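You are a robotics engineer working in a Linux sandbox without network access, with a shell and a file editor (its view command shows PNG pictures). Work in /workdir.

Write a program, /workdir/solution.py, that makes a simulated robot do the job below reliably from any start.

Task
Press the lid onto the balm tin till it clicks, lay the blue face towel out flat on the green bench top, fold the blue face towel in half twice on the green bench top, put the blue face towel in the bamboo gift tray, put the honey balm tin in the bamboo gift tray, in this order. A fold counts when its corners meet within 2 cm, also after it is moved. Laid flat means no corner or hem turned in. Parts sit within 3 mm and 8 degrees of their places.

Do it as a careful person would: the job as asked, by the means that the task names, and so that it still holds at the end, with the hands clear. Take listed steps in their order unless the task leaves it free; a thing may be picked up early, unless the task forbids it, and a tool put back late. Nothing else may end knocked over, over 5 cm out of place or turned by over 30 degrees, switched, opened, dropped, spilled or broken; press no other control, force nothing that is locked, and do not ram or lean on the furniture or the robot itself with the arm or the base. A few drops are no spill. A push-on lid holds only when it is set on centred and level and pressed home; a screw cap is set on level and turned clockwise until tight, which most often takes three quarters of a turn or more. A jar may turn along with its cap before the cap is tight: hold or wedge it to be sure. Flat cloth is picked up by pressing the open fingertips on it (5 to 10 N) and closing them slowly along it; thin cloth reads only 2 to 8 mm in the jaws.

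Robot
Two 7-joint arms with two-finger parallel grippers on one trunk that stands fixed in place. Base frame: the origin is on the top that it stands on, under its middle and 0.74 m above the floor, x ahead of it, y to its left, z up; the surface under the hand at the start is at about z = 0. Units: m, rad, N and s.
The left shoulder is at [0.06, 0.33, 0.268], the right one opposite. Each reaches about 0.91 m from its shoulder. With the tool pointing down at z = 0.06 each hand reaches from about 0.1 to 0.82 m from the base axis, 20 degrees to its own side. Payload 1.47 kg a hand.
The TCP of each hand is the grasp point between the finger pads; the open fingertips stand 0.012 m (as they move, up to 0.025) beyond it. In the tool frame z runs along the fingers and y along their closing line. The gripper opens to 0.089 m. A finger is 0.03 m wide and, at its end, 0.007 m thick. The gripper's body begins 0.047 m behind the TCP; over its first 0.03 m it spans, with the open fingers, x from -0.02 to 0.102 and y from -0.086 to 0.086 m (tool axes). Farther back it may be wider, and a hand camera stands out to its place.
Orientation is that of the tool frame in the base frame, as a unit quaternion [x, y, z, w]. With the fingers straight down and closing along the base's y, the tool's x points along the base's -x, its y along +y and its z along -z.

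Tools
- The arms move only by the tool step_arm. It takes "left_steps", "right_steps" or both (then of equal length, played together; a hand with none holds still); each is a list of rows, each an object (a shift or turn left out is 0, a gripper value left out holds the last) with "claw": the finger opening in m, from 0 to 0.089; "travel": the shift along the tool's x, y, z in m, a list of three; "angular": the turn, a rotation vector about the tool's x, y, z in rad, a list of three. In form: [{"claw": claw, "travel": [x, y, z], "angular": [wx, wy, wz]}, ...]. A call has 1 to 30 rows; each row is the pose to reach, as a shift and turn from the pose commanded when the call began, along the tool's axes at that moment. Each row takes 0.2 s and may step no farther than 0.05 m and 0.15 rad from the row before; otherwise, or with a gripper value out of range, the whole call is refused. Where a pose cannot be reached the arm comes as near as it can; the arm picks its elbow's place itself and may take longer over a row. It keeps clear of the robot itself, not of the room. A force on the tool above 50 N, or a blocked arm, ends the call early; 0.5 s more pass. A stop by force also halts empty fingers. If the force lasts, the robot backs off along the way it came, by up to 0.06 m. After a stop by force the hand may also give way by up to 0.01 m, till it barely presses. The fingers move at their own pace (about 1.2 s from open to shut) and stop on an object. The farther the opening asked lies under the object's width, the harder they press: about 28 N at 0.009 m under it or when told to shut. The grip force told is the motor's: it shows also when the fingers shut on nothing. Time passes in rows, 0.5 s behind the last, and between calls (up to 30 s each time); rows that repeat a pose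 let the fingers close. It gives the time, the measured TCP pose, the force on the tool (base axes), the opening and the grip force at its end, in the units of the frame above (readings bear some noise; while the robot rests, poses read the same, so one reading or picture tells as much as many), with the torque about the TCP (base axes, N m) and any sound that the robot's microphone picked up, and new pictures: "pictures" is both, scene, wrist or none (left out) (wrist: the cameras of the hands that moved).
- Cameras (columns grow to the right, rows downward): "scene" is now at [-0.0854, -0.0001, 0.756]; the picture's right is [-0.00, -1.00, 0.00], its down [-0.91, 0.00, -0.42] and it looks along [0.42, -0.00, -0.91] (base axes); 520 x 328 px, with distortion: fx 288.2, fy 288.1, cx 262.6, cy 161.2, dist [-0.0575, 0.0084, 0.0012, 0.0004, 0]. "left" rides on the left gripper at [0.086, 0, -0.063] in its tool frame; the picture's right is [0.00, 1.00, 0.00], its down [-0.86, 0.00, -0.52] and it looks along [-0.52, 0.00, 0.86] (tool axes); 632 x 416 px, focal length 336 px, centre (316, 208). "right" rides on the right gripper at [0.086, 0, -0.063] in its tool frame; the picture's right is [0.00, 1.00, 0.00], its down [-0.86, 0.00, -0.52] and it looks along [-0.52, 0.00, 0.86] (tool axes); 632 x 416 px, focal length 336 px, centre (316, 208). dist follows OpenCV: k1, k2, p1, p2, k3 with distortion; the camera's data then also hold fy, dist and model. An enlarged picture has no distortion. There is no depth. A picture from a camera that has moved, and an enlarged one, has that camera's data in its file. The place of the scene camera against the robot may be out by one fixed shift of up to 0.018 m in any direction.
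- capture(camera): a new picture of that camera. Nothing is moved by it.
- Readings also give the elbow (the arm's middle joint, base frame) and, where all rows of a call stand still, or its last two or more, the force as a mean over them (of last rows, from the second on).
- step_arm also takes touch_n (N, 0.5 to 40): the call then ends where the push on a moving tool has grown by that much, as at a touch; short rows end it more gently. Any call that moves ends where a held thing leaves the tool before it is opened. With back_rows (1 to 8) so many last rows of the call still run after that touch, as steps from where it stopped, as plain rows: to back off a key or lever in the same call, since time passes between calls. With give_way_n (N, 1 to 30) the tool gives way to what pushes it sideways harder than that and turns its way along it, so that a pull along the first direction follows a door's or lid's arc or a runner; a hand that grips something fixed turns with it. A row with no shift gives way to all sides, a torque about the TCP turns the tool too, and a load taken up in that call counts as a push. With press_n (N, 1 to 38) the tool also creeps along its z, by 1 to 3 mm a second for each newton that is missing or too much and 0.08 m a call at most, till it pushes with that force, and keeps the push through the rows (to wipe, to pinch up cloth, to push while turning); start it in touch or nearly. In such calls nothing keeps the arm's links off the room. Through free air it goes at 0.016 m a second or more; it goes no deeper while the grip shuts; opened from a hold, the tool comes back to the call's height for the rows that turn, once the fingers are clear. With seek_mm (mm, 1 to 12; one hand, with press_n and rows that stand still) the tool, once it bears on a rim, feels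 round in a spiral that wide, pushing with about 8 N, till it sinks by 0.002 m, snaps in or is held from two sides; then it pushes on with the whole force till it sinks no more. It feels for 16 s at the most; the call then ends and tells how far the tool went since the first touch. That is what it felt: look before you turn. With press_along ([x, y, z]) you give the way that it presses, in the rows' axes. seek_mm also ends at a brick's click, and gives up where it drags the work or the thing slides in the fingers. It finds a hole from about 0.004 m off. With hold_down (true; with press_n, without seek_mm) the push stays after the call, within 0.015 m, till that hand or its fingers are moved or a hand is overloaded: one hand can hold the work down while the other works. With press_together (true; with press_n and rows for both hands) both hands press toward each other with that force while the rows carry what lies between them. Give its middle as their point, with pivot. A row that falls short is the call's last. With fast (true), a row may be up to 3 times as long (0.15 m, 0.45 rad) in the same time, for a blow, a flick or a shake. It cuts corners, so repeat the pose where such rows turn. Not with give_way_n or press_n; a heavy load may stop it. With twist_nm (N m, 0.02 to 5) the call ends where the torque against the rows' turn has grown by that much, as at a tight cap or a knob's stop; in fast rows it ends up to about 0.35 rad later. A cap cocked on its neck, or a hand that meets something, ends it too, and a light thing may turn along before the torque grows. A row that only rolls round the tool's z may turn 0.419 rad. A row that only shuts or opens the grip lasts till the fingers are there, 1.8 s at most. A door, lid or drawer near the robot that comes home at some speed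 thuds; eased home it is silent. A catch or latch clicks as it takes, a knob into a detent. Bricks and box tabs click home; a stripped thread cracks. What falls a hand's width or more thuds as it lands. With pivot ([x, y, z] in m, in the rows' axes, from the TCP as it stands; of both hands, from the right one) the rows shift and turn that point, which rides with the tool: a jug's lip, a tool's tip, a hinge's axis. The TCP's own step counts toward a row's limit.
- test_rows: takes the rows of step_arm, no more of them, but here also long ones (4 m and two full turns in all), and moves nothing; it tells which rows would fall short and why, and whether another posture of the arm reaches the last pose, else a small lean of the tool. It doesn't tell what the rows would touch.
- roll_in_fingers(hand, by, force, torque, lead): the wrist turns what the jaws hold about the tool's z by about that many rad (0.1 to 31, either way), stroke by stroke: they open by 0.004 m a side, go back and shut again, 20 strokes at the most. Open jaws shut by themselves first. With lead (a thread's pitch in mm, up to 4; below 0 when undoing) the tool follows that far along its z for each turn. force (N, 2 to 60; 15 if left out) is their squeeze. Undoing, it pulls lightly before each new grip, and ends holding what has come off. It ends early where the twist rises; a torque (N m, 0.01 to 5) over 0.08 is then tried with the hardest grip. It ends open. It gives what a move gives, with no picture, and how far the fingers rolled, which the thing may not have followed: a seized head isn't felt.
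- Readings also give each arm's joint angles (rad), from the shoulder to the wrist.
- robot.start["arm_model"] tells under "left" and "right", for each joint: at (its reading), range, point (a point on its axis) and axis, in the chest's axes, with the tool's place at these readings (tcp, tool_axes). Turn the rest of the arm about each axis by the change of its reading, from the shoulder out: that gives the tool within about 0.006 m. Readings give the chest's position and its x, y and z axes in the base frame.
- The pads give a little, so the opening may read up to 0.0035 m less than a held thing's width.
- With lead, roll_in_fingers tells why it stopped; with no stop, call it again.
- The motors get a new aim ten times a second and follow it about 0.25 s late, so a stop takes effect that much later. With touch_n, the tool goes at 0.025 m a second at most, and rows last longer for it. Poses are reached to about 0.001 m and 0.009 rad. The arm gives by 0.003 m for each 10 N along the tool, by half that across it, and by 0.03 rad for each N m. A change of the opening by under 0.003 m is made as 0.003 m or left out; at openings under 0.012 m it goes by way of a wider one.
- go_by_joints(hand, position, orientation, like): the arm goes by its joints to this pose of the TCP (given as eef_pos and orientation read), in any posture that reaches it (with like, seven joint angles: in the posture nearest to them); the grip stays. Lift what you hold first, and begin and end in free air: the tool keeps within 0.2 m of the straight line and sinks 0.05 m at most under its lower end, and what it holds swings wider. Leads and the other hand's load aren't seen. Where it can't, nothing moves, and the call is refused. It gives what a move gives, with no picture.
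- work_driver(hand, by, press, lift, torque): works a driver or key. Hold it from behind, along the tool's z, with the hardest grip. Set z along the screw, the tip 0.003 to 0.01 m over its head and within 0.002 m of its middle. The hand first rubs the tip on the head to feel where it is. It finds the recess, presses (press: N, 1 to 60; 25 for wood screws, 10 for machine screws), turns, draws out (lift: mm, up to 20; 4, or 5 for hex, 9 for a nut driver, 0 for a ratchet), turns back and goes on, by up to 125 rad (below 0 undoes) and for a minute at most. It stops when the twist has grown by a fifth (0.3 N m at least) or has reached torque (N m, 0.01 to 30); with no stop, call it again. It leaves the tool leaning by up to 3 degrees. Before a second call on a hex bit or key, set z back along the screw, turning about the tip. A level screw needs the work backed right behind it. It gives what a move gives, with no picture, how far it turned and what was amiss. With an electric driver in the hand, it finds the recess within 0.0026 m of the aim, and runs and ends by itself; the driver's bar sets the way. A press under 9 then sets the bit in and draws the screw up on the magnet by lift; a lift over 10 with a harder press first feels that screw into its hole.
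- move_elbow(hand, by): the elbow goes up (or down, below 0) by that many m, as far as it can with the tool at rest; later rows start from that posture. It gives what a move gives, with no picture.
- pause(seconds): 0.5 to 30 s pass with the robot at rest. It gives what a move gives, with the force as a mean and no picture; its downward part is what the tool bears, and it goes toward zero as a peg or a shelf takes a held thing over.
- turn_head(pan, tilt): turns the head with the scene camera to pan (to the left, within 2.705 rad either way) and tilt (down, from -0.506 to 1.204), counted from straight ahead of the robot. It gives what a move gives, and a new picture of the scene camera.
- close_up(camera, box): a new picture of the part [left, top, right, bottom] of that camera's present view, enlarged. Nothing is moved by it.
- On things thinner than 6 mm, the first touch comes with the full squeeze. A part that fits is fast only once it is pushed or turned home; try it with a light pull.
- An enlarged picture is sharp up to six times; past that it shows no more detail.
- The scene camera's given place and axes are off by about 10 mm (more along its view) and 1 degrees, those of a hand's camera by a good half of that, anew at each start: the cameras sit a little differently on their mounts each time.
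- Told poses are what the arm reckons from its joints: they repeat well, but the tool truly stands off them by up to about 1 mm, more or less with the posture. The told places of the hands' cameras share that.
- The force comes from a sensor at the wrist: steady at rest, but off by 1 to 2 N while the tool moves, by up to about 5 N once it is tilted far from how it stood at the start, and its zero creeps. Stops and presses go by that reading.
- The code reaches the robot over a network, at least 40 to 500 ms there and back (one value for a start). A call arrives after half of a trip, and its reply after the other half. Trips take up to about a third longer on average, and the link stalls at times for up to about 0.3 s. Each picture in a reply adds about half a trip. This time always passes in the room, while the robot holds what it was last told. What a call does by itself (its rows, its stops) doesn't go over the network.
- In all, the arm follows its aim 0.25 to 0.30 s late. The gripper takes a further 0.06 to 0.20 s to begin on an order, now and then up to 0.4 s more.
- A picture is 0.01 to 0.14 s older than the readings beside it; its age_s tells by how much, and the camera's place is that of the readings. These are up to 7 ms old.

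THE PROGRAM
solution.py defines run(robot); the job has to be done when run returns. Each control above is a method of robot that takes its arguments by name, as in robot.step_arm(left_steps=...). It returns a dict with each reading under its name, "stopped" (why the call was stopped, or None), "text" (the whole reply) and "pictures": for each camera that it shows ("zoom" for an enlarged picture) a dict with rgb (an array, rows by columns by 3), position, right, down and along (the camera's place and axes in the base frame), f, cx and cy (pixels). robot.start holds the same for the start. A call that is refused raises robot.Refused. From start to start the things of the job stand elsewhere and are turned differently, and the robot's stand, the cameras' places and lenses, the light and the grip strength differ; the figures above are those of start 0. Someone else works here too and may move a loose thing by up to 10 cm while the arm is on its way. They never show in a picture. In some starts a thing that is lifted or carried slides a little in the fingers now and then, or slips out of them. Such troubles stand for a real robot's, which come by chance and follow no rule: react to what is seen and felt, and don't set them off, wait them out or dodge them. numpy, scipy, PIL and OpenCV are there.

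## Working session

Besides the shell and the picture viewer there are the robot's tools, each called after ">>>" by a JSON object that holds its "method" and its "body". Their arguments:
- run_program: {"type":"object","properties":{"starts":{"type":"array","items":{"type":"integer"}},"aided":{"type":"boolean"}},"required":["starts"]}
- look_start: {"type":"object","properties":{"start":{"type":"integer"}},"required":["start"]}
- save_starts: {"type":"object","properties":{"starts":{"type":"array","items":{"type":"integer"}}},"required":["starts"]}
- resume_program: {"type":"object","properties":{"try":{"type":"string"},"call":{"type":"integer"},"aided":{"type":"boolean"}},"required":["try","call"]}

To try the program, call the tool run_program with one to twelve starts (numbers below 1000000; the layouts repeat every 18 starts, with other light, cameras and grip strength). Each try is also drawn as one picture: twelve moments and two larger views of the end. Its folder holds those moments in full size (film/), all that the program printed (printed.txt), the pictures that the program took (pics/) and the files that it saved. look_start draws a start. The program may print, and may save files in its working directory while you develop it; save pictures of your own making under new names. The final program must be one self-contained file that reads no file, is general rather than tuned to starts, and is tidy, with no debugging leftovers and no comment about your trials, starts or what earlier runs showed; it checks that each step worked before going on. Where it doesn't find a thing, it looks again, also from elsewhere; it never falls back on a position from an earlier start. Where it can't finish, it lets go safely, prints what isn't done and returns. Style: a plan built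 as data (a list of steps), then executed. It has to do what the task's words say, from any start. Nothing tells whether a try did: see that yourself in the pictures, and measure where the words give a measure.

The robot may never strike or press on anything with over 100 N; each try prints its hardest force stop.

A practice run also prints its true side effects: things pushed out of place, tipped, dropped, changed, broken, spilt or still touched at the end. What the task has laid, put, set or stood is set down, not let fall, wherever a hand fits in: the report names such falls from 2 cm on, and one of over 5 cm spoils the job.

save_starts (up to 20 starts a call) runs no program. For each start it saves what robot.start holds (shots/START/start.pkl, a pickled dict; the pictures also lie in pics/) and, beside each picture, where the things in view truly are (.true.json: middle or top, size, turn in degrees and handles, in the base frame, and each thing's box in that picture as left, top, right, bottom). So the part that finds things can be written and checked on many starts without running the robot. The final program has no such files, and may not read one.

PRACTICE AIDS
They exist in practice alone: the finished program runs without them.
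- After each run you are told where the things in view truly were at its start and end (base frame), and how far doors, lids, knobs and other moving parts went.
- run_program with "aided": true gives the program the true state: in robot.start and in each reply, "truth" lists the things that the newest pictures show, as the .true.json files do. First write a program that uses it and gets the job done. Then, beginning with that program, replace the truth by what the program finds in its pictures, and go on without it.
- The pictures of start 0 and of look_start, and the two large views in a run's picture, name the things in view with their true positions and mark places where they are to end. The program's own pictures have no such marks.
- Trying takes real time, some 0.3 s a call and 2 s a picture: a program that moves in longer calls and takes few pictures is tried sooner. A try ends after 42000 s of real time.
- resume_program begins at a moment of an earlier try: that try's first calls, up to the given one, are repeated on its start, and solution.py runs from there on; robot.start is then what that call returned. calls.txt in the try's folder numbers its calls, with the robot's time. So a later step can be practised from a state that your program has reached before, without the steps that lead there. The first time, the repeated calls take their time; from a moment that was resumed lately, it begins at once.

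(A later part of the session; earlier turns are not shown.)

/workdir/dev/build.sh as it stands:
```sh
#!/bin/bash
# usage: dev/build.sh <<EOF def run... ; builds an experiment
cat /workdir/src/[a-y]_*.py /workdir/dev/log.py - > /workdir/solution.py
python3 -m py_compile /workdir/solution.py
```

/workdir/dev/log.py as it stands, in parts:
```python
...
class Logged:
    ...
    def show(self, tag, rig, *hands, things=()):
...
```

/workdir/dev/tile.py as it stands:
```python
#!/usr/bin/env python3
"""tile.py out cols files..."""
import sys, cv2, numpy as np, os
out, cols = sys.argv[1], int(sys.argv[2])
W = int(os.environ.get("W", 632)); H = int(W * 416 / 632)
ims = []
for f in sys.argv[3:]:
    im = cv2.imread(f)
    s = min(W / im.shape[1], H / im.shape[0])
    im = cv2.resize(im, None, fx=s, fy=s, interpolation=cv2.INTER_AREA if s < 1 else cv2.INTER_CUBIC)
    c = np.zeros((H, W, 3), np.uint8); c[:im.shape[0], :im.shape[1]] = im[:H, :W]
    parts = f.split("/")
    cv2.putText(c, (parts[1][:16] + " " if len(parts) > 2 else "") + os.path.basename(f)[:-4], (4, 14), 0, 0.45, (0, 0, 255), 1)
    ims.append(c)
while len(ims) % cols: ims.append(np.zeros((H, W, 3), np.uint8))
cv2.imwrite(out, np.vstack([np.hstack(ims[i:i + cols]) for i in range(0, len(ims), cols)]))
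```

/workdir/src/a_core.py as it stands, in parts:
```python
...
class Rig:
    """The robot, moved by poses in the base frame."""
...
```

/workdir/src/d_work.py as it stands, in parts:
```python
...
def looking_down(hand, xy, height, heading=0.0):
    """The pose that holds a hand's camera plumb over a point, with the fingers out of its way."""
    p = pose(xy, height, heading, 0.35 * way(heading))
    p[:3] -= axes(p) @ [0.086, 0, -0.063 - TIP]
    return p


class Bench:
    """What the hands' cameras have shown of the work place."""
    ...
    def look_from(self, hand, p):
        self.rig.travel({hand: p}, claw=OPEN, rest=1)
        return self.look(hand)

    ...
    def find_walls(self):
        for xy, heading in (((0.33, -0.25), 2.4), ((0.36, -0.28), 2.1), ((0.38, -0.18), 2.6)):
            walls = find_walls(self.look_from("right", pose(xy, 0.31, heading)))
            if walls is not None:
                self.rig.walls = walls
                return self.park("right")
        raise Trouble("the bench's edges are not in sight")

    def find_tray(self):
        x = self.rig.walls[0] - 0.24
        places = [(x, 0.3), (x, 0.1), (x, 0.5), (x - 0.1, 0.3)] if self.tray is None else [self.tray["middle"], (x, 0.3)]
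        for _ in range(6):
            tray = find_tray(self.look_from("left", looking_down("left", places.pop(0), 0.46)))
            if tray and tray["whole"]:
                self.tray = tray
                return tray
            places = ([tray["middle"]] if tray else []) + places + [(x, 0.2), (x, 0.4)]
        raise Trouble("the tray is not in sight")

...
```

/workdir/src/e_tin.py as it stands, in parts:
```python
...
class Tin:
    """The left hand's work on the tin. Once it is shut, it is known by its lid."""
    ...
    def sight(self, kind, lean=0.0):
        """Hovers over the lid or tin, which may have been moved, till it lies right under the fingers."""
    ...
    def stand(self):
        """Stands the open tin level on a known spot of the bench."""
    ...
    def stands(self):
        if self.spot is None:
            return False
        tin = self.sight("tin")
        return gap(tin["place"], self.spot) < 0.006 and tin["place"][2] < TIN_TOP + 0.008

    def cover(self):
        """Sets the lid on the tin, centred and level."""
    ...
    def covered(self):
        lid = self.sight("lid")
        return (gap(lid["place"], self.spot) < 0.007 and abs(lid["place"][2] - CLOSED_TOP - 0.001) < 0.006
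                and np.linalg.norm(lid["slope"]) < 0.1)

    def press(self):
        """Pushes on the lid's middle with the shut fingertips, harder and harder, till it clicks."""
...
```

```bash
cd /workdir && cat dev/lib1.py
```

```text
import time, json, pickle
import numpy as np, cv2
from scipy.spatial.transform import Rotation as Rot

SIDE = {"left": 1.0, "right": -1.0}
SHOULDER = {"left": np.array([0.06, 0.33]), "right": np.array([0.06, -0.33])}
np.set_printoptions(precision=3, suppress=True, linewidth=200)

def wrap(a):
    return (a + np.pi) % (2 * np.pi) - np.pi
def unit(v):
    return np.asarray(v, float) / np.linalg.norm(v)
def way(a):
    return np.array([np.cos(a), np.sin(a)])
def angle(v):
    return float(np.arctan2(v[1], v[0]))
def tip(w):
    return np.sqrt(0.055**2 - (w / 2 - 0.009) ** 2) - 0.030
def pose(xy, z, heading, lean=(0.0, 0.0)):
    """lean: horizontal direction the fingers point to, times the angle"""
    return np.array([xy[0], xy[1], z, heading, lean[0], lean[1]], float)
def axes(ps):
    c, s = np.cos(ps[3]), np.sin(ps[3])
    return Rot.from_rotvec([ps[5], -ps[4], 0]).as_matrix() @ np.array([[c, s, 0], [s, -c, 0], [0, 0, -1.0]])
def at_tip(xy, z, heading, lean=(0, 0), w=0.008):
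    ps = pose(xy, z, heading, lean)
    ps[:3] -= axes(ps)[:, 2] * tip(w)
    return ps
def fit_heading(h, xy, heading, period=np.pi, near=None):
    az = angle(np.asarray(xy)[:2] - SHOULDER[h])
    ref = az if near is None else near
    opts = [heading + k * period for k in range(-6, 7) if abs(heading + k * period - az) <= max(2.75, period / 2)]
    return min(opts, key=lambda a: abs(a - ref))

class Arm:
    def __init__(self, start, h):
        m = start["arm_model"][h]
        self.h = h
        self.at, self.range = np.array(m["at"]), np.array(m["range"])
        chest = np.array(start["chest position"])
        self.points, self.tcp = np.array(m["point"]) + chest, np.array(m["tcp"]) + chest
        self.axes = np.array([unit(a) for a in m["axis"]])
        self.tool = np.array(m["tool_axes"]).T
        self.K = [np.cross(np.eye(3), a) for a in self.axes]
    def fk(self, q):
        R, t, pts, ax = np.eye(3), np.zeros(3), np.empty((7, 3)), np.empty((7, 3))
        for i, (K, p, d) in enumerate(zip(self.K, self.points, q - self.at)):
            pts[i], ax[i] = R @ p + t, R @ self.axes[i]
            R = R @ (np.eye(3) + np.sin(d) * K + (1 - np.cos(d)) * K @ K)
            t = pts[i] - R @ p
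        return R @ self.tcp + t, R @ self.tool, pts, ax
    def follow(self, q, ps, rounds=2):
        R = axes(ps)
        for _ in range(rounds):
            p1, R1, pts, ax = self.fk(q)
            e = np.r_[ps[:3] - p1, cv2.Rodrigues(R @ R1.T)[0].ravel()]
            if np.abs(e).max() < 2e-4: break
            J = np.vstack([np.cross(ax, p1 - pts).T, ax.T])
            d = J.T @ np.linalg.solve(J @ J.T + 1e-4 * np.eye(6), e)
            q = q + d * min(1, 0.4 / (np.abs(d).max() + 1e-9))
        return q, np.abs(e).max()
    def posture(self, ps, swivel):
        az = angle(ps[:2] - SHOULDER[self.h]); s = -SIDE[self.h]
        return self.follow(np.array([s * az - swivel, -0.3, swivel, 2.2, 0.3 * swivel, 1.2, s * (az - ps[3])]), ps, 25)
    def strain(self, q, room):
        """How badly a posture crowds the walls or the joint limits (0: not at all)."""
        _, _, pts, ax = self.fk(q)
        out = SIDE[self.h] * ax[3]
        fore = pts[4] + 0.2 * ax[4] * SIDE[self.h]
        balls = np.array([pts[3] + 0.085 * out, pts[3] - 0.02 * out, fore + 0.07 * out, pts[4] + 0.03 * ax[5], pts[4] - 0.03 * ax[5]])
        gap = min(room[0] - balls[:, 0].max(), balls[:, 1].min() - room[1]) - 0.05
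        play = np.minimum(q - self.range[:, 0], self.range[:, 1] - q)
        return max(0.0, 1 - gap / 0.05) ** 2 * 4 + (np.maximum(0, 1 - play / [0.3, 0.3, 0.3, 0.06, 0.3, 0.3, 0.6]) ** 2).sum()
    def trace(self, q, rows, room):
        worst = 0.0
        for ps in rows:
            q, e = self.follow(q, ps, 4)
            worst = max(worst, self.strain(q, room) + (e > 0.004) * (3 + 50 * e))
        return worst, q

class Bot:
    def __init__(self, robot):
        self.r = robot
        self.last = robot.start
        self.n = 0
        self.t0 = time.time()
        self.arms = {h: Arm(robot.start if "arm_model" in robot.start else MODEL, h) for h in SIDE}
        t = truth(robot.start, "green bench top")
        self.room = (t["top"][0] + 0.3775, t["top"][1] - 0.595) if t else None
    def by_joints(self, h, ps, q):
        return self.call("go_by_joints", hand=h, position=ps[:3].tolist(), orientation=Rot.from_matrix(axes(ps)).as_quat().tolist(), like=q.tolist())
    def prepare(self, h, rows):
        arm, ps = self.arms[h], self.now(h)
        q0 = np.array(self.last[h + "_joint angles"])
        m0 = arm.trace(q0, rows, self.room)[0]
        if m0 < 0.3: return
        opts = []
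        for sw in np.arange(-0.8, 1.7, 0.3):
            q, e = arm.posture(ps, sw)
            if e < 0.002: opts.append((arm.trace(q, [ps] + rows, self.room)[0] + 0.03 * np.abs(q - q0).max(), sw, q))
        m, sw, q = min(opts, key=lambda o: o[0])
        print(f"   posture {h}: strain {m0:.2f} -> {m:.2f} swivel {sw:.1f}")
        if m < m0 - 0.2 and ps[2] > 0.07: self.by_joints(h, ps, q)
    def frame(self, h):
        return np.array(self.last[h + "_eef_pos"], float), Rot.from_quat(self.last[h + "_orientation"]).as_matrix()
    def now(self, h):
        p, R = self.frame(h)
        z = R[:, 2]
        s = np.hypot(z[0], z[1])
        lean = z[:2] / max(s, 1e-9) * np.arctan2(s, -z[2])
        x = Rot.from_rotvec([-lean[1], lean[0], 0]).apply(R[:, 0])
        q = self.last[h + "_joint angles"]
        guess = -SIDE[h] * (q[0] + q[2] - q[6])
        return pose(p, p[2], guess + wrap(angle(x) - guess), lean)
    def call(self, name, **kw):
        out = getattr(self.r, name)(**kw)
        if "left_eef_pos" in out: self.last = out
        self.n += 1
        notes = [l[:160] for l in out["text"].split("\n") if not l.startswith(("left_","right_","chest","head","clock","stopped in")) and "joints allow" not in l and "times; it has" not in l]
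        if notes or "as much as was asked" not in (out.get("stopped") or "as much as was asked"): print(f"   [{self.n}] {name}", (out.get("stopped") or "")[:90], notes)
        return out
    def go(self, step=0.04, turn=0.13, claw=None, hold=0, pictures="none", then={}, **kw):
        paths = {h: np.atleast_2d(kw.pop(h)) for h in SIDE if h in kw}
        claws = claw if isinstance(claw, dict) else {h: claw for h in paths}
        prev = {h: self.now(h) for h in paths}
        rows = {h: [] for h in paths}
        for i in range(len(next(iter(paths.values())))):
            n = 1
            for h in paths:
                d = paths[h][i] - prev[h]
                n = max(n, int(np.ceil(np.linalg.norm(d[:3]) / step)), int(np.ceil(np.linalg.norm(d[3:]) / turn)))
            for h in paths:
                rows[h] += [prev[h] + (paths[h][i] - prev[h]) * (k + 1) / n for k in range(n)]
                prev[h] = paths[h][i]
        for h in paths: self.prepare(h, rows[h] + list(then.get(h, [])))
        for h in paths: rows[h] += [prev[h]] * hold
        total = len(rows[h])
        for a in range(0, total, 30):
            args = {}
            for h in paths:
                p0, R0 = self.frame(h)
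                args[h + "_steps"] = [dict(travel=(R0.T @ (ps[:3] - p0)).tolist(), angular=Rot.from_matrix(R0.T @ axes(ps)).as_rotvec().tolist(),
                                           **({} if claws.get(h) is None else {"claw": claws[h]})) for ps in rows[h][a:a + 30]]
            if pictures != "none" and a + 30 >= total: args["pictures"] = pictures
            out = self.call("step_arm", **args, **kw)
            if out["stopped"]: break
        if out["stopped"] and "as much as was asked" not in out["stopped"]:
            self.show("STOPPED", *paths); raise RuntimeError(out["stopped"])
        return out
    def show(self, tag, *hands):
        o = self.last
        s = f"[{self.n}] t={o['clock']} real={time.time()-self.t0:.0f} {tag}"
        for h in hands:
            s += f" | {h[0]} {self.now(h)[:4]} F{o[h+'_wrist_force']} w={o[h+'_width']} g={o[h+'_gripper_force']}"
        t = truth(o, "blue face towel")
        if t: s += f"\n      own {t['own_corners']} open {t['lies_open']} top {t['top_z']}"
        print(s)
def truth(out, name):
    for t in out.get("truth", []):
        if t["name"] == name: return t
def corners(b):
    return np.array(truth(b.last, "blue face towel")["own_corners"])
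def pinch(b, grips, w=0.05, force=7, z0=0.012, n=3, pictures="none"):
    """grips: hand -> (xy, heading[, lean])"""
    def P(z): return {h: at_tip(g[0], z, g[1], g[2] if len(g) > 2 else (0, 0), w) for h, g in grips.items()}
    b.go(**{h: [P(0.09)[h], P(z0)[h]] for h in grips}, claw=w, pictures=pictures)
    rows = [{"claw": w}] * 2 + [{"claw": w * (1 - (i + 1) / n)} for i in range(n)]
    for h in grips:
        b.go(**{h: P(-0.004)[h]}, step=0.004, touch_n=3)
        o = b.call("step_arm", **{h + "_steps": rows}, press_n=force, **({} if pictures == "none" else {"pictures": pictures}))
        b.show("pinched", h)
    return o
MODEL = {'arm_model': {'left': {'at': [1.34617, -0.38781, -1.11195, 2.07921, -0.36442, 1.26065, -2.75937], 'range': [[-3.05433, 3.05433], [-2.02458, 2.05949], [-3.05433, 3.05433], [-0.05236, 3.15905], [-3.05433, 3.05433], [-1.65806, 3.10669], [-3.05433, 3.05433]], 'point': [[0.06, 0.33, 0.0], [0.06, 0.33, 0.0], [0.0353, 0.438, 0.2713], [0.086, 0.4275, 0.2801], [0.4196, 0.3236, 0.2448], [0.4196, 0.3236, 0.2448], [0.4902, 0.2954, 0.1479]], 'axis': [[0.0, 0.0, -1.0], [0.9749, 0.2228, 0.0], [0.0842, -0.3686, -0.9258], [0.2469, 0.9078, -0.339], [-0.8843, 0.3542, 0.3043], [0.372, 0.9282, 0.0006], [-0.0012, -0.0002, 1.0]], 'slides': [False, False, False, False, False, False, False], 'tcp': [0.4904, 0.2954, -0.0019], 'tool_axes': [[-1.0, -0.001, -0.0012], [-0.001, 1.0, 0.0002], [0.0012, 0.0002, -1.0]]}, 'right': {'at': [0.90809, -0.39985, -0.27943, 2.18306, -0.1103, 1.34495, -2.46702], 'range': [[-3.05433, 3.05433], [-2.02458, 2.05949], [-3.05433, 3.05433], [-0.05236, 3.15905], [-3.05433, 3.05433], [-1.65806, 3.10669], [-3.05433, 3.05433]], 'point': [[0.06, -0.33, 0.0], [0.06, -0.33, 0.0], [-0.0102, -0.4199, 0.2699], [0.0298, -0.3922, 0.2896], [0.3094,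 -0.1797, 0.2882], [0.3094, -0.1797, 0.2882], [0.3688, -0.1321, 0.1913]], 'axis': [[0.0, 0.0, 1.0], [-0.7884, 0.6152, 0.0], [-0.2395, -0.3069, 0.9211], [-0.6014, 0.7917, 0.1074], [0.7614, 0.6087, -0.2231], [-0.6244, 0.7811, 0.0002], [0.0005, 0.0006, -1.0]], 'slides': [False, False, False, False, False, False, False], 'tcp': [0.3689, -0.1321, 0.0415], 'tool_axes': [[-1.0, 0.0002, -0.0005], [0.0002, 1.0, 0.0006], [0.0005, 0.0006, -1.0]]}}, 'chest position': [-0.0001, -0.0, 0.2678]}

def pinch2(b, grips, w=0.05, force=7, z0=0.010, shut=(0.5, 0), pictures="none"):
    def P(z): return {h: at_tip(g[0], z, g[1], g[2] if len(g) > 2 else (0, 0), w) for h, g in grips.items()}
    b.go(**{h: [P(0.08)[h], P(z0)[h]] for h in grips}, claw=w, pictures=pictures)
    rows = [{"claw": w}] * 4 + [{"claw": w * s} for s in shut]
    o = b.call("step_arm", **{h + "_steps": rows for h in grips}, press_n=force, **({} if pictures == "none" else {"pictures": pictures}))
    b.show("pinched", *grips)
def hem(c, i, j, inward=0.004, along=0.02):
    """grip near corner i on the hem i-j"""
    e = unit(c[j][:2] - c[i][:2]); n = np.array([e[1], -e[0]])
    if n @ (c[:, :2].mean(0) - c[i][:2]) < 0: n = -n
    return c[i][:2] + e * along + n * inward, angle(e)
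def release(b, hands, w=0.04, up=0.07, **kw):
    p = {h: b.now(h) for h in hands}
    b.go(**p, claw=w)
    return b.go(**{h: p[h] + [0, 0, up, 0, 0, 0] for h in hands}, step=0.03, **kw)
def ground(pic, uv, z=0.0):
    uv = np.atleast_2d(np.asarray(uv, float))
    x, y = (uv[:, 0] - pic["cx"]) / pic["f"], (uv[:, 1] - pic["cy"]) / pic.get("fy", pic["f"])
    if "dist" in pic:
        x, y = cv2.undistortPoints(np.c_[x, y][:, None], np.eye(3), np.asarray(pic["dist"]))[:, 0].T
    d = np.outer(x, pic["right"]) + np.outer(y, pic["down"]) + pic["along"]
    return pic["position"] + d * ((z - pic["position"][2]) / d[:, 2])[:, None]
def project(pic, P):
    d = np.atleast_2d(P) - pic["position"]
    x, y = d @ pic["right"] / (d @ pic["along"]), d @ pic["down"] / (d @ pic["along"])
    if "dist" in pic:
        k1, k2, p1, p2, k3 = pic["dist"]; r = x * x + y * y; g = 1 + r * (k1 + r * (k2 + r * k3))
        x, y = x * g + 2 * p1 * x * y + p2 * (r + 2 * x * x), y * g + p1 * (r + 2 * y * y) + 2 * p2 * x * y
    return np.c_[x * pic["f"] + pic["cx"], y * pic.get("fy", pic["f"]) + pic["cy"]]
def blue(rgb):
    f = cv2.GaussianBlur(rgb.astype(np.float32), (0, 0), 1.0) + 4
    return np.log(f[..., 2] / f[..., 0]) > 0.12
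def extent(b, ys=(-0.02, -0.17, -0.33)):
    pic = b.call("close_up", camera="scene", box=[220, 50, 440, 190])["pictures"]["zoom"]
    out = []
    m = blue(pic["rgb"])
    for y in ys:
        xs = np.arange(0.2, 0.68, 0.001)
        uv = project(pic, np.c_[xs, xs * 0 + y, xs * 0 + 0.005]).round().astype(int)
        ok = m[uv[:, 1].clip(0, m.shape[0] - 1), uv[:, 0].clip(0, m.shape[1] - 1)]
        out.append((round(xs[ok].min(), 3), round(xs[ok].max(), 3)) if ok.any() else None)
    print("      extent", [None if o is None else (float(o[0]), float(o[1])) for o in out])
```

View /workdir/start0/pics/000_scene.png

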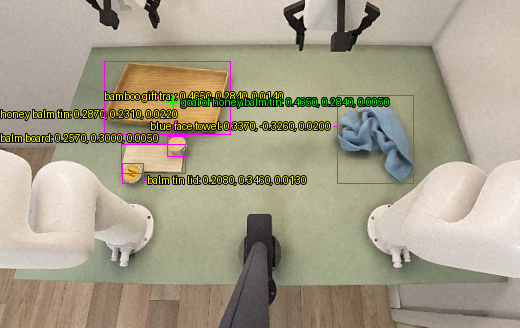

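```bash
cd /workdir && python3 - <<'EOF'
import re
p='src/d_work.py'; s=open(p).read()
s=s.replace('''            tray = find_tray(self.look_from("left", looking_down("left", places.pop(0), 0.46)))
''','''            view = self.look_from("left", looking_down("left", places.pop(0), 0.46))
            tray = find_tray(view)
''')
open(p,'w').write(s)
EOF
dev/build.sh <<'EOF'
TIN, LID = "honey balm tin", "balm tin lid"
def run(robot):
    L = Logged(robot); r = Rig(L); b = Bench(r); t = Tin(r, b)
    def S(tag): L.show(tag, r, "left", things=[TIN, LID])
    b.find_walls(); print("walls", r.walls); print(b.find_tray())
    t.stand(); S(f"stood {t.spot}"); print(t.stands(), b.discs)
    t.cover(); S("covered"); print(t.covered(), b.discs)
    t.press(); S(f"pressed {t.clicked}")
    print(t.sight("lid"))
EOF
```

```text
(no output)
```

>>> {"method": "run_program", "body": {"starts": [22,24,28,23], "aided": true}}

```text
start 22: the program ran to its end; ended at 125 s after 59 calls; force stops 0; side effects: none; picture: runs/022_start22/film.png
truly, at the start (base frame, m): balm tin lid middle [0.255, 0.294, 0.012], turned 72.0 degrees; blue face towel middle [0.386, -0.237, 0.02], its own corners [[0.382, -0.125, 0.013], [0.464, -0.176, 0.003], [0.451, -0.198, 0.027], [0.234, -0.271, 0.003]], 27% lying open; green bench top top [0.314, 0.105, 0.0], turned -90.0 degrees; bamboo gift tray inside top [0.474, 0.399, 0.005], turned -8.0 degrees; honey balm tin middle [0.19, 0.369, 0.021], turned 156.0 degrees; balm board middle [0.241, 0.38, 0.005], turned -98.0 degrees
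truly, at the end (base frame, m): balm tin lid middle [0.253, 0.538, 0.022], turned -167.0 degrees; blue face towel middle [0.386, -0.237, 0.02], its own corners [[0.382, -0.125, 0.013], [0.464, -0.176, 0.003], [0.451, -0.198, 0.027], [0.234, -0.271, 0.003]], 27% lying open; green bench top top [0.314, 0.105, 0.0], turned -90.0 degrees; bamboo gift tray inside top [0.474, 0.399, 0.005], turned -8.0 degrees; honey balm tin middle [0.253, 0.538, 0.013], turned -169.0 degrees; balm board middle [0.241, 0.381, 0.005], turned -98.0 degrees; bamboo gift tray middle [0.474, 0.399, 0.014], turned -8.0 degrees
   [1] go_by_joints  []
walls [ 0.693 -0.502]
{'middle': array([0.476, 0.401]), 'length': array([0.146, 0.989]), 'size': array([0.215, 0.341]), 'whole': True}
[28] t=61.6 real=52 stood [0.252 0.536] | l [ 0.252  0.536  0.005  0.036 -0.002 -0.   ] F[-0.2, -0.1, -0.5] w=0.0806 g=0.0
      honey balm tin [0.253, 0.536, 0.013] tilt 0
      balm tin lid [0.255, 0.294, 0.012] tilt 14
True {'lid': array([0.255, 0.295, 0.021]), 'tin': array([0.251, 0.535, 0.021])}
   [33] go_by_joints  []
[48] t=105.7 real=97 covered | l [0.253 0.536 0.016 0.034 0.004 0.006] F[0.3, -0.3, 0.0] w=0.0794 g=0.1
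      honey balm tin [0.252, 0.537, 0.013] tilt 0
      balm tin lid [0.252, 0.537, 0.024] tilt 0
True {'tin': array([0.251, 0.535, 0.021]), 'lid': array([0.253, 0.537, 0.031])}
   [56] step_arm  ['heard: snap']
[57] t=121.4 real=111 pressed True | l [0.25  0.536 0.065 0.671 0.008 0.003] F[-0.5, 0.1, -0.2] w=0.0 g=21.1
      honey balm tin [0.253, 0.538, 0.013] tilt 0
      balm tin lid [0.253, 0.538, 0.022] tilt 0
{'place': array([0.252, 0.539, 0.029]), 'slope': array([ 0.016, -0.007]), 'doubt': np.float32(0.016862407), 'dbg': (np.float32(0.33277798), np.float64(0.00018123831235887286), 0.22, np.float32(0.75007343))}

start 24: the program crashed; ended at 129 s after 61 calls; force stops 0; side effects: none; picture: runs/022_start24/film.png
truly, at the start (base frame, m): balm tin lid middle [0.065, 0.177, 0.006], turned -65.0 degrees; blue face towel middle [0.399, -0.428, 0.021], its own corners [[0.403, -0.318, 0.02], [0.484, -0.372, 0.003], [0.468, -0.394, 0.016], [0.244, -0.464, 0.003]], 27% lying open; green bench top top [0.315, -0.195, 0.0], turned -90.0 degrees; bamboo gift tray inside top [0.475, 0.096, 0.005], turned -4.0 degrees; honey balm tin middle [0.29, -0.011, 0.021], turned -138.0 degrees; bamboo gift tray middle [0.475, 0.096, 0.014], turned -4.0 degrees; balm board middle [0.241, 0.071, 0.005], turned -78.0 degrees
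truly, at the end (base frame, m): balm tin lid middle [0.276, -0.095, 0.022], turned -40.0 degrees; blue face towel middle [0.399, -0.428, 0.021], its own corners [[0.403, -0.318, 0.02], [0.484, -0.372, 0.003], [0.468, -0.394, 0.016], [0.244, -0.464, 0.003]], 27% lying open; green bench top top [0.315, -0.195, 0.0], turned -90.0 degrees; bamboo gift tray inside top [0.475, 0.096, 0.005], turned -4.0 degrees; honey balm tin middle [0.276, -0.095, 0.013], turned -117.0 degrees; balm board middle [0.243, 0.071, 0.005], turned -77.0 degrees; bamboo gift tray middle [0.475, 0.096, 0.014], turned -4.0 degrees
   [1] go_by_joints  []
walls [ 0.693 -0.79 ]
{'middle': array([0.479, 0.103]), 'length': array([0.067, 0.998]), 'size': array([0.215, 0.339]), 'whole': True}
[31] t=70.7 real=58 stood [ 0.276 -0.097] | l [ 0.276 -0.097  0.005 -1.895 -0.004  0.005] F[0.1, -0.2, -0.1] w=0.0795 g=0.1
      honey balm tin [0.277, -0.097, 0.013] tilt 0
      balm tin lid [0.065, 0.177, 0.006] tilt 0
True {'lid': array([0.068, 0.178, 0.009]), 'tin': array([ 0.277, -0.096,  0.021])}
[50] t=109.8 real=99 covered | l [ 0.277 -0.097  0.017 -1.882 -0.005  0.004] F[-0.2, -0.3, -0.2] w=0.0795 g=0.1
      honey balm tin [0.277, -0.097, 0.013] tilt 0
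      balm tin lid [0.277, -0.097, 0.024] tilt 0
True {'tin': array([ 0.277, -0.096,  0.021]), 'lid': array([ 0.276, -0.098,  0.029])}
   [60] step_arm  ['heard: snap']
Traceback (most recent call last):
  File "solution.py", line 736, in run
    t.press(); S(f"pressed {t.clicked}")
    ~~~~~~~^^
  File "solution.py", line 690, in press
    self.rig.move({"left": raised(over, 0.07)})
    ~~~~~~~~~~~~~^^^^^^^^^^^^^^^^^^^^^^^^^^^^^^
  File "solution.py", line 243, in move
    raise Trouble(f"the {hand} hand fell short")
<run_path>.Trouble: the left hand fell short

start 28: the program ran to its end; ended at 114 s after 59 calls; force stops 0; side effects: none; picture: runs/022_start28/film.png
truly, at the start (base frame, m): balm tin lid middle [0.165, 0.496, 0.006], turned 64.0 degrees; blue face towel middle [0.418, -0.145, 0.021], its own corners [[0.37, -0.051, 0.015], [0.466, -0.057, 0.003], [0.456, -0.074, 0.013], [0.312, -0.262, 0.003]], 26% lying open; green bench top top [0.314, 0.105, 0.0], turned -90.0 degrees; bamboo gift tray inside top [0.457, 0.434, 0.005], turned -1.0 degrees; honey balm tin middle [0.298, 0.31, 0.021], turned 8.0 degrees; balm board middle [0.257, 0.4, 0.005], turned -90.0 degrees
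truly, at the end (base frame, m): balm tin lid middle [0.314, 0.206, 0.022], turned -19.0 degrees; blue face towel middle [0.418, -0.145, 0.021], its own corners [[0.37, -0.051, 0.015], [0.466, -0.057, 0.003], [0.456, -0.074, 0.013], [0.312, -0.262, 0.003]], 26% lying open; green bench top top [0.314, 0.105, 0.0], turned -90.0 degrees; honey balm tin middle [0.314, 0.206, 0.013], turned 79.0 degrees; balm board middle [0.257, 0.4, 0.005], turned -90.0 degrees; bamboo gift tray middle [0.457, 0.434, 0.014], turned -1.0 degrees
   [1] go_by_joints  []
walls [ 0.696 -0.493]
{'middle': array([0.456, 0.435]), 'length': array([0.022, 1.   ]), 'size': array([0.215, 0.341]), 'whole': True}
[25] t=50.7 real=45 stood [0.312 0.206] | l [ 0.312  0.206  0.005 -1.243  0.001  0.002] F[0.2, -0.1, -0.1] w=0.0794 g=0.0
      honey balm tin [0.312, 0.207, 0.013] tilt 0
      balm tin lid [0.165, 0.496, 0.006] tilt 0
True {'lid': array([ 0.155,  0.52 , -0.003]), 'tin': array([0.31 , 0.208, 0.021])}
   [32] go_by_joints  []
[47] t=95.3 real=89 covered | l [ 0.313  0.205  0.017 -1.247  0.002 -0.004] F[0.1, 0.1, -0.1] w=0.0801 g=0.2
      honey balm tin [0.313, 0.206, 0.013] tilt 0
      balm tin lid [0.313, 0.206, 0.024] tilt 0
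True {'tin': array([0.31 , 0.208, 0.021]), 'lid': array([0.313, 0.206, 0.03 ])}
   [56] step_arm  ['heard: snap']
[57] t=110.7 real=104 pressed True | l [ 0.312  0.206  0.063 -0.606  0.002  0.006] F[0.5, 0.1, 0.1] w=0.0 g=17.8
      honey balm tin [0.314, 0.206, 0.013] tilt 0
      balm tin lid [0.314, 0.206, 0.022] tilt 0
{'place': array([0.314, 0.206, 0.029]), 'slope': array([0.041, 0.024]), 'doubt': np.float32(0.027063176), 'dbg': (np.float32(0.36406994), np.float64(0.00016304506826105608), 0.22, np.float32(0.71525353))}

start 23: the program ran to its end; ended at 118 s after 56 calls; force stops 0; side effects: none; picture: runs/022_start23/film.png
truly, at the start (base frame, m): balm tin lid middle [0.23, 0.472, 0.014], turned -87.0 degrees; blue face towel middle [0.325, -0.163, 0.02], its own corners [[0.272, -0.07, 0.012], [0.372, -0.077, 0.003], [0.352, -0.094, 0.022], [0.222, -0.278, 0.003]], 26% lying open; green bench top top [0.315, 0.105, 0.0], turned -90.0 degrees; bamboo gift tray inside top [0.457, 0.433, 0.005], turned 4.0 degrees; honey balm tin middle [0.293, 0.352, 0.022], turned 100.0 degrees
truly, at the end (base frame, m): balm tin lid middle [0.316, 0.208, 0.022], turned 123.0 degrees; blue face towel middle [0.325, -0.163, 0.02], its own corners [[0.272, -0.07, 0.012], [0.372, -0.077, 0.003], [0.352, -0.094, 0.022], [0.222, -0.278, 0.003]], 26% lying open; green bench top top [0.315, 0.105, 0.0], turned -90.0 degrees; bamboo gift tray inside top [0.457, 0.433, 0.005], turned 4.0 degrees; honey balm tin middle [0.316, 0.208, 0.013], turned 112.0 degrees; balm board middle [0.261, 0.403, 0.005], turned -90.0 degrees; bamboo gift tray middle [0.457, 0.433, 0.014], turned 4.0 degrees
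walls [ 0.687 -0.49 ]
{'middle': array([0.461, 0.429]), 'length': array([-0.077,  0.997]), 'size': array([0.215, 0.337]), 'whole': True}
[25] t=56.5 real=47 stood [0.315 0.209] | l [ 0.315  0.209  0.005 -1.233 -0.004  0.001] F[-0.1, 0.0, -0.2] w=0.0796 g=0.0
      honey balm tin [0.314, 0.209, 0.013] tilt 0
      balm tin lid [0.23, 0.472, 0.014] tilt 17
True {'lid': array([0.232, 0.473, 0.016]), 'tin': array([0.314, 0.208, 0.024])}
[44] t=98.1 real=90 covered | l [ 0.315  0.209  0.017 -1.227 -0.001 -0.002] F[-0.2, -0.1, -0.2] w=0.0799 g=0.0
      honey balm tin [0.315, 0.209, 0.013] tilt 0
      balm tin lid [0.315, 0.209, 0.024] tilt 0
True {'tin': array([0.314, 0.208, 0.024]), 'lid': array([0.315, 0.207, 0.029])}
   [53] step_arm  ['heard: snap']
[54] t=114.5 real=106 pressed True | l [ 0.313  0.207  0.061 -1.35  -0.001 -0.002] F[-0.1, 0.0, -0.4] w=0.0 g=22.2
      honey balm tin [0.316, 0.208, 0.013] tilt 0
      balm tin lid [0.316, 0.208, 0.022] tilt 0
{'place': array([0.316, 0.205, 0.03 ]), 'slope': array([ 0.016, -0.024]), 'doubt': np.float32(0.0032919943), 'dbg': (np.float32(0.33699077), np.float64(0.00017910495551826667), 0.14, np.float32(0.53708446))}
```

```bash
cd /workdir && for r in 009 010 011 012 013 015 016 017 018; do echo "== $r"; grep -v "^ *\[.*step_arm" runs/${r}_start7/printed.txt | cut -c1-230 | tail -n 14; ls runs/${r}_start7/pics/*.png | xargs -n1 basename | tr '\n' ' '; echo; done; cat shots/0/pics/000_scene.true.json | head -c 1500
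```

```text
== 009
      own [[0.367, -0.13, 0.01], [0.564, 0.066, 0.031], [0.37, -0.273, 0.003], [0.53, -0.431, 0.033]] open 0.54 top 0.033
[5] t=56.4 real=69 released
      own [[0.367, -0.131, 0.011], [0.563, 0.066, 0.031], [0.37, -0.27, 0.003], [0.594, -0.445, 0.021]] open 0.56 top 0.031
[8] t=64.7 real=101 pinched
      right [ 0.389 -0.257  0.029  1.049  0.008  0.002] F[2.1, -0.4, 6.1] w=0.004 g=27.9 q=[-0.0, 0.0, 0.3, 2.7, -0.0, 0.4, -0.8]
      own [[0.36, -0.125, 0.01], [0.563, 0.066, 0.031], [0.38, -0.272, 0.003], [0.581, -0.439, 0.019]] open 0.55 top 0.031
[9] t=69.6 real=123 lifted
      left [ 0.4    0.08   0.37  -1.571 -0.004 -0.001] F[0.4, -0.5, -0.1] w=0.0028 g=28.2 q=[0.4, -0.2, 0.2, 1.8, 0.0, 1.5, -1.0]
      right [ 0.401 -0.239  0.366  1.572 -0.014 -0.003] F[-0.2, 0.4, -0.6] w=0.004 g=27.9 q=[0.1, -0.4, 0.1, 2.0, 0.0, 1.5, -1.4]
      own [[0.377, -0.146, 0.233], [0.4, 0.104, 0.361], [0.4, -0.259, 0.339], [0.405, -0.294, 0.076]] open 0.18 top 0.361
[10] t=71.5 real=131 stretched
      left [ 0.4    0.08   0.37  -1.571 -0.006 -0.003] F[0.1, -2.3, -0.2] w=0.0028 g=27.3 q=[0.4, -0.2, 0.2, 1.8, 0.1, 1.5, -1.0]
      right [ 0.4   -0.285  0.371  1.568  0.003 -0.   ] F[0.0, 2.2, -0.6] w=0.004 g=27.4 q=[0.1, -0.4, 0.0, 2.1, 0.0, 1.5, -1.5]
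      own [[0.373, -0.166, 0.267], [0.4, 0.104, 0.36], [0.399, -0.305, 0.343], [0.42, -0.305, 0.081]] open 0.17 top 0.36
020_right.png 020_scene.png 022_scene.png 024_scene.png 025_zoom.png 026_right.png 026_scene.png 028_right.png 028_scene.png 029_scene.png 030_scene.png 031_zoom.png 
== 010
      right [ 0.27  -0.371  0.369 -1.568  0.    -0.003] F[0.1, 0.2, -0.2] w=0.0065 g=10.6 q=[-0.3, -0.9, 0.1, 2.3, 0.0, 1.7, 1.3]
      own [[0.267, -0.011, 0.342], [0.26, 0.003, 0.072], [0.263, -0.4, 0.123], [0.271, -0.394, 0.358]] open 0.16 top 0.362
   posture left: margin 0.017 -> 0.016 swivel 0.4
   posture right: margin 0.017 -> 0.016 swivel 0.0
[10] t=91.2 real=158 laid
      left [ 0.579 -0.031  0.034 -1.576 -0.003  0.   ] F[0.3, -0.1, 1.7] w=0.004 g=27.8 q=[0.5, 0.8, 0.1, 1.5, -0.1, 0.9, -0.9]
      right [ 0.581 -0.371  0.034 -1.572  0.     0.   ] F[-0.3, -0.2, 1.7] w=0.0065 g=11.0 q=[-0.2, 0.5, 0.2, 2.0, -0.1, 0.7, 1.6]
      own [[0.578, -0.013, 0.006], [0.327, 0.003, 0.003], [0.406, -0.377, 0.003], [0.582, -0.395, 0.022]] open 0.82 top 0.032
   posture left: margin 0.017 -> 0.016 swivel 0.0
   posture right: margin 0.016 -> 0.015 swivel 0.0
   posture left: margin 0.017 -> 0.016 swivel 0.0
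   posture right: margin 0.016 -> 0.015 swivel 0.0
[12] t=96.3 real=172 flat
      own [[0.615, -0.003, 0.012], [0.327, 0.003, 0.003], [0.406, -0.378, 0.003], [0.625, -0.41, 0.006]] open 0.96 top 0.023
030_zoom.png 034_left.png 034_right.png 036_left.png 039_right.png 042_scene.png 043_left.png 043_right.png 043_scene.png 045_scene.png 046_zoom.png 
== 011
   posture left: margin -0.009 -> -0.018 swivel 0.0
   posture right: margin -0.015 -> -0.026 swivel 0.4
[3] t=114.7 real=70 hang | l [ 0.558  0.011  0.355 -1.579] F[-0.1, -0.4, -0.1] w=0.0028 g=27.8 | r [ 0.56  -0.356  0.356  1.572] F[-0.1, 0.5, -0.3] w=0.0037 g=27.6
      own [[0.558, 0.03, 0.343], [0.54, 0.025, 0.047], [0.555, -0.387, 0.068], [0.56, -0.368, 0.347]] open 0.08 top 0.347
[4] t=119.8 real=99 laid | l [ 0.27   0.012  0.034 -1.571] F[0.4, 0.2, 1.5] w=0.0028 g=28.1 | r [ 0.269 -0.353  0.034  1.572] F[0.3, -0.1, 1.8] w=0.0037 g=27.9
      own [[0.27, 0.031, 0.023], [0.502, 0.033, 0.003], [0.502, -0.384, 0.012], [0.269, -0.365, 0.025]] open 0.86 top 0.025
[7] t=126.4 real=118 flat
      own [[0.274, 0.03, 0.012], [0.483, 0.04, 0.003], [0.492, -0.378, 0.012], [0.281, -0.371, 0.02]] open 0.85 top 0.02
[10] t=135.2 real=145 pinched | l [ 0.48   0.019  0.028 -1.557] F[-2.0, 0.2, 6.9] w=0.0043 g=27.3 | r [ 0.49  -0.36   0.029  1.596] F[-0.6, 1.2, 8.6] w=0.0037 g=28.5
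      own [[0.3, 0.028, 0.012], [0.481, 0.037, 0.003], [0.49, -0.376, 0.018], [0.304, -0.374, 0.019]] open 0.83 top 0.02
[11] t=139.4 real=169 folded | l [ 0.298  0.011  0.036 -1.548] F[-1.1, -0.4, 3.6] w=0.0043 g=27.9 | r [ 0.305 -0.351  0.038  1.596] F[0.0, 0.4, 5.8] w=0.0028 g=27.8
      own [[0.301, 0.029, 0.005], [0.299, 0.029, 0.011], [0.305, -0.366, 0.028], [0.296, -0.371, 0.004]] open 0.46 top 0.031
[14] t=148.3 real=194 folded
      own [[0.289, 0.031, 0.009], [0.287, 0.03, 0.031], [0.281, -0.371, 0.021], [0.293, -0.376, 0.015]] open 0.46 top 0.031
051_zoom.png 052_left.png 052_right.png 054_left.png 054_right.png 056_scene.png 057_left.png 057_right.png 057_scene.png 060_scene.png 061_zoom.png 062_left.png 062_right.png 063_left.png 063_right.png 065_left.png 065_right.png 065_scene.png 068_scene.png 069_zoom.png 
== 012
   posture right: margin -0.001 -> 0.005 swivel 0.8
[1] t=119.2 real=19 laid | l [ 0.433  0.01   0.25  -1.569] F[-0.2, -0.7, -0.8] w=0.0028 g=27.9 | r [ 0.434 -0.355  0.252  1.576] F[0.3, 0.5, -0.2] w=0.0037 g=28.2
      own [[0.432, 0.029, 0.238], [0.534, 0.026, 0.003], [0.515, -0.387, 0.012], [0.434, -0.367, 0.243]] open 0.35 top 0.243
   posture right: margin -0.000 -> 0.057 swivel -0.4
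   [2] go_by_joints  ['the right forearm leant on something, up to 6 N', 'stops so far: 1']
[5] t=125.8 real=36 flat
      own [[0.465, -0.003, 0.033], [0.517, 0.015, 0.003], [0.509, -0.4, 0.012], [0.483, -0.34, 0.009]] open 0.42 top 0.064
057_scene.png 058_left.png 058_right.png 063_scene.png 064_zoom.png 
== 013
[1] t=118.2 real=15 hang
      own [[0.25, 0.029, 0.339], [0.241, 0.025, 0.042], [0.249, -0.387, 0.063], [0.251, -0.368, 0.342]] open 0.09 top 0.342
[2] t=123.0 real=37 laid | l [ 0.58   0.01   0.041 -1.569] F[-0.3, -0.2, -0.1] w=0.0028 g=27.7 | r [ 0.58  -0.356  0.042  1.572] F[0.1, 0.1, -0.1] w=0.0037 g=28.4
      own [[0.579, 0.029, 0.029], [0.299, 0.026, 0.003], [0.315, -0.39, 0.003], [0.58, -0.369, 0.033]] open 0.97 top 0.033
[5] t=129.4 real=48 flat
      own [[0.596, 0.028, 0.008], [0.299, 0.026, 0.003], [0.315, -0.39, 0.003], [0.605, -0.378, 0.009]] open 1.0 top 0.009
057_scene.png 059_left.png 059_right.png 063_scene.png 064_zoom.png 
== 015
      extent [None, (0.309, 0.608), (0.324, 0.616)]
[2] t=141.4 real=18 short | l [ 0.505  0.014  0.05  -1.537] F[-0.5, -1.6, 0.6] w=0.0037 g=10.5 | r [ 0.521 -0.362  0.049  1.613] F[0.0, 1.9, 0.0] w=0.0037 g=27.8
      own [[0.571, 0.034, 0.008], [0.503, 0.029, 0.02], [0.521, -0.381, 0.026], [0.588, -0.38, 0.009]] open 0.56 top 0.032
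      extent [(0.438, 0.596), (0.438, 0.606), (0.447, 0.612)]
[4] t=142.8 real=27 folded | l [ 0.534  0.013  0.049 -1.528] F[-0.3, -1.1, 0.1] w=0.0037 g=10.9 | r [ 0.549 -0.36   0.049  1.613] F[-0.2, 1.3, 0.0] w=0.0037 g=28.1
      own [[0.58, 0.031, 0.008], [0.532, 0.028, 0.02], [0.55, -0.38, 0.026], [0.588, -0.38, 0.009]] open 0.51 top 0.035
      extent [(0.449, 0.604), (0.454, 0.606), (0.461, 0.612)]
[8] t=149.2 real=43 folded
      own [[0.58, 0.032, 0.008], [0.557, 0.03, 0.018], [0.585, -0.376, 0.016], [0.588, -0.379, 0.009]] open 0.53 top 0.02
      extent [(0.447, 0.602), (0.454, 0.606), (0.461, 0.616)]
072_zoom.png 074_zoom.png 075_left.png 075_right.png 076_zoom.png 081_zoom.png 
== 016
0.01946226251920402
[3] t=158.7 real=19 pinched | r [ 0.529 -0.375  0.029  0.024] F[-0.9, 3.3, 10.3] w=0.0105 g=27.1
      own [[0.581, 0.019, 0.008], [0.557, 0.017, 0.018], [0.581, -0.387, 0.031], [0.583, -0.397, 0.004]] open 0.51 top 0.031
[4] t=160.7 real=29 up | r [ 0.523 -0.304  0.12   0.012] F[0.6, 0.3, 0.3] w=0.0099 g=26.1
      own [[0.581, 0.017, 0.008], [0.558, 0.016, 0.018], [0.576, -0.316, 0.119], [0.571, -0.336, 0.104]] open 0.44 top 0.119
[5] t=164.3 real=46 over | r [ 0.519 -0.015  0.057  0.02 ] F[0.1, -0.2, 0.2] w=0.0099 g=26.0
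      own [[0.581, 0.021, 0.008], [0.557, 0.02, 0.018], [0.573, -0.023, 0.056], [0.567, -0.046, 0.043]] open 0.28 top 0.067
[8] t=170.1 real=57 folded
      own [[0.582, 0.021, 0.006], [0.559, 0.023, 0.01], [0.576, 0.025, 0.012], [0.582, 0.015, 0.014]] open 0.28 top 0.039
082_zoom.png 083_right.png 084_right.png 086_right.png 087_right.png 087_scene.png 088_right.png 088_scene.png 090_right.png 092_zoom.png 
== 017
[0] t=170.3 real=0 start
      own [[0.582, 0.021, 0.006], [0.559, 0.023, 0.01], [0.576, 0.025, 0.012], [0.582, 0.015, 0.014]] open 0.28 top 0.039
0.0
[3] t=179.2 real=31 pinched | l [0.519 0.017 0.035 0.002] F[0.8, -0.1, 11.3] w=0.0099 g=25.4
      own [[0.58, 0.03, 0.009], [0.558, 0.025, 0.02], [0.577, 0.028, 0.027], [0.58, 0.025, 0.035]] open 0.26 top 0.04
[4] t=182.2 real=51 up | l [ 0.5   -0.048  0.276  0.002] F[-0.1, -0.2, -0.7] w=0.0084 g=21.5
      own [[0.561, -0.031, 0.251], [0.54, -0.037, 0.26], [0.559, -0.037, 0.268], [0.563, -0.041, 0.276]] open 0.08 top 0.277
[5] t=185.5 real=67 over | l [0.446 0.174 0.286 0.   ] F[0.0, -0.1, -0.5] w=0.0084 g=21.0
      own [[0.507, 0.19, 0.261], [0.486, 0.185, 0.27], [0.505, 0.183, 0.278], [0.509, 0.178, 0.287]] open 0.07 top 0.288
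[6] t=188.9 real=89 down | l [ 0.446  0.368  0.053 -0.006] F[-0.1, -0.4, 1.0] w=0.0081 g=20.1
      own [[0.487, 0.404, 0.026], [0.484, 0.376, 0.031], [0.495, 0.388, 0.033], [0.509, 0.374, 0.049]] open 0.26 top 0.055
[10] t=196.3 real=117 in tray
      own [[0.48, 0.417, 0.011], [0.467, 0.403, 0.027], [0.486, 0.398, 0.02], [0.501, 0.389, 0.015]] open 0.28 top 0.044
095_zoom.png 096_left.png 097_left.png 098_left.png 100_left.png 100_scene.png 101_left.png 101_scene.png 102_left.png 102_scene.png 104_left.png 105_left.png 107_zoom.png 
== 018
[1] t=181.8 real=15 up | l [0.457 0.146 0.099 0.006] F[-0.1, -0.3, -0.4] w=0.0087 g=21.7
      own [[0.519, 0.149, 0.075], [0.497, 0.146, 0.085], [0.517, 0.146, 0.092], [0.52, 0.147, 0.101]] open 0.24 top 0.102
[2] t=183.6 real=25 over | l [ 0.456  0.264  0.105 -0.   ] F[0.0, -0.5, -0.2] w=0.0087 g=22.2
      own [[0.519, 0.263, 0.074], [0.496, 0.265, 0.087], [0.514, 0.27, 0.09], [0.517, 0.272, 0.096]] open 0.24 top 0.106
[3] t=185.9 real=38 down | l [ 0.455  0.382  0.046 -0.002] F[-0.2, -0.4, 0.8] w=0.0081 g=21.0
      own [[0.518, 0.384, 0.011], [0.495, 0.386, 0.027], [0.514, 0.39, 0.032], [0.518, 0.39, 0.041]] open 0.26 top 0.047
[7] t=193.2 real=53 in tray
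      own [[0.519, 0.383, 0.009], [0.497, 0.391, 0.013], [0.515, 0.394, 0.014], [0.522, 0.394, 0.018]] open 0.26 top 0.04
099_left.png 101_left.png 101_scene.png 102_left.png 102_scene.png 103_left.png 103_scene.png 105_left.png 106_left.png 108_zoom.png 
{"time_s": 0.0, "things": [{"name": "balm tin lid", "centre": [0.208, 0.346, 0.013], "size": [0.054, 0.054, 0.012], "yaw": -105.0, "tilt": 16, "foot_top_z": [-0.002, 0.028], "box": [122, 163, 143, 183]}, {"name": "blue face towel", "centre": [0.337, -0.326, 0.02], "corners": [[0.311, -0.218, 0.028], [0.184, -0.374, 0.004], [0.327, -0.416, 0.014], [0.451, -0.349, 0.033]], "top_z": 0.059, "own_corners": [[0.337, -0.219, 0.017], [0.42, -0.267, 0.003], [0.398, -0.281, 0.028], [0.184, -0.374, 0.004]], "lies_open": 0.27, "box": [337, 95, 413, 183]}, {"name": "green bench top", "top": [0.314, 0.005, 0.0], "size": [1.19, 0.755], "yaw": -90.0}, {"name": "bamboo gift tray inside", "top": [0.465, 0.284, 0.005], "size": [0.2, 0.326], "yaw": -8.0}, {"name": "honey balm tin", "centre": [0.287, 0.231, 0.022], "size": [0.051, 0.051, 0.026], "yaw": 96.0, "tilt": 0, "foot_top_z": [0.009, 0.035], "box": [167, 136, 187, 156]}, {"name": "bamboo gift tray", "centre": [0.465, 0.284, 0.014], "size": [0.215, 0.34, 0.028], "yaw": -8.0, "tilt": 0, "foot_top_z": [0.0, 0.028], "box": [104, 61, 230, 134]}, {"name": "balm board", "centre": [0.257, 0.3, 0.005], "size": [0.17, 0.085, 0.009], "yaw": -90.0, "tilt": 0, "foot_top_z": [0.0, 0.009], "box": [121, 144, 185, 173]}]}
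```

```bash
cd /workdir && R=runs; W=480 dev/tile.py v/a.png 3 $R/009_start7/pics/025_zoom.png $R/010_start7/pics/030_zoom.png $R/010_start7/pics/046_zoom.png $R/011_start7/pics/052_left.png $R/013_start7/pics/064_zoom.png $R/015_start7/pics/075_left.png $R/015_start7/pics/081_zoom.png $R/016_start7/pics/092_zoom.png $R/018_start7/pics/108_zoom.png
```

```text
(no output)
```

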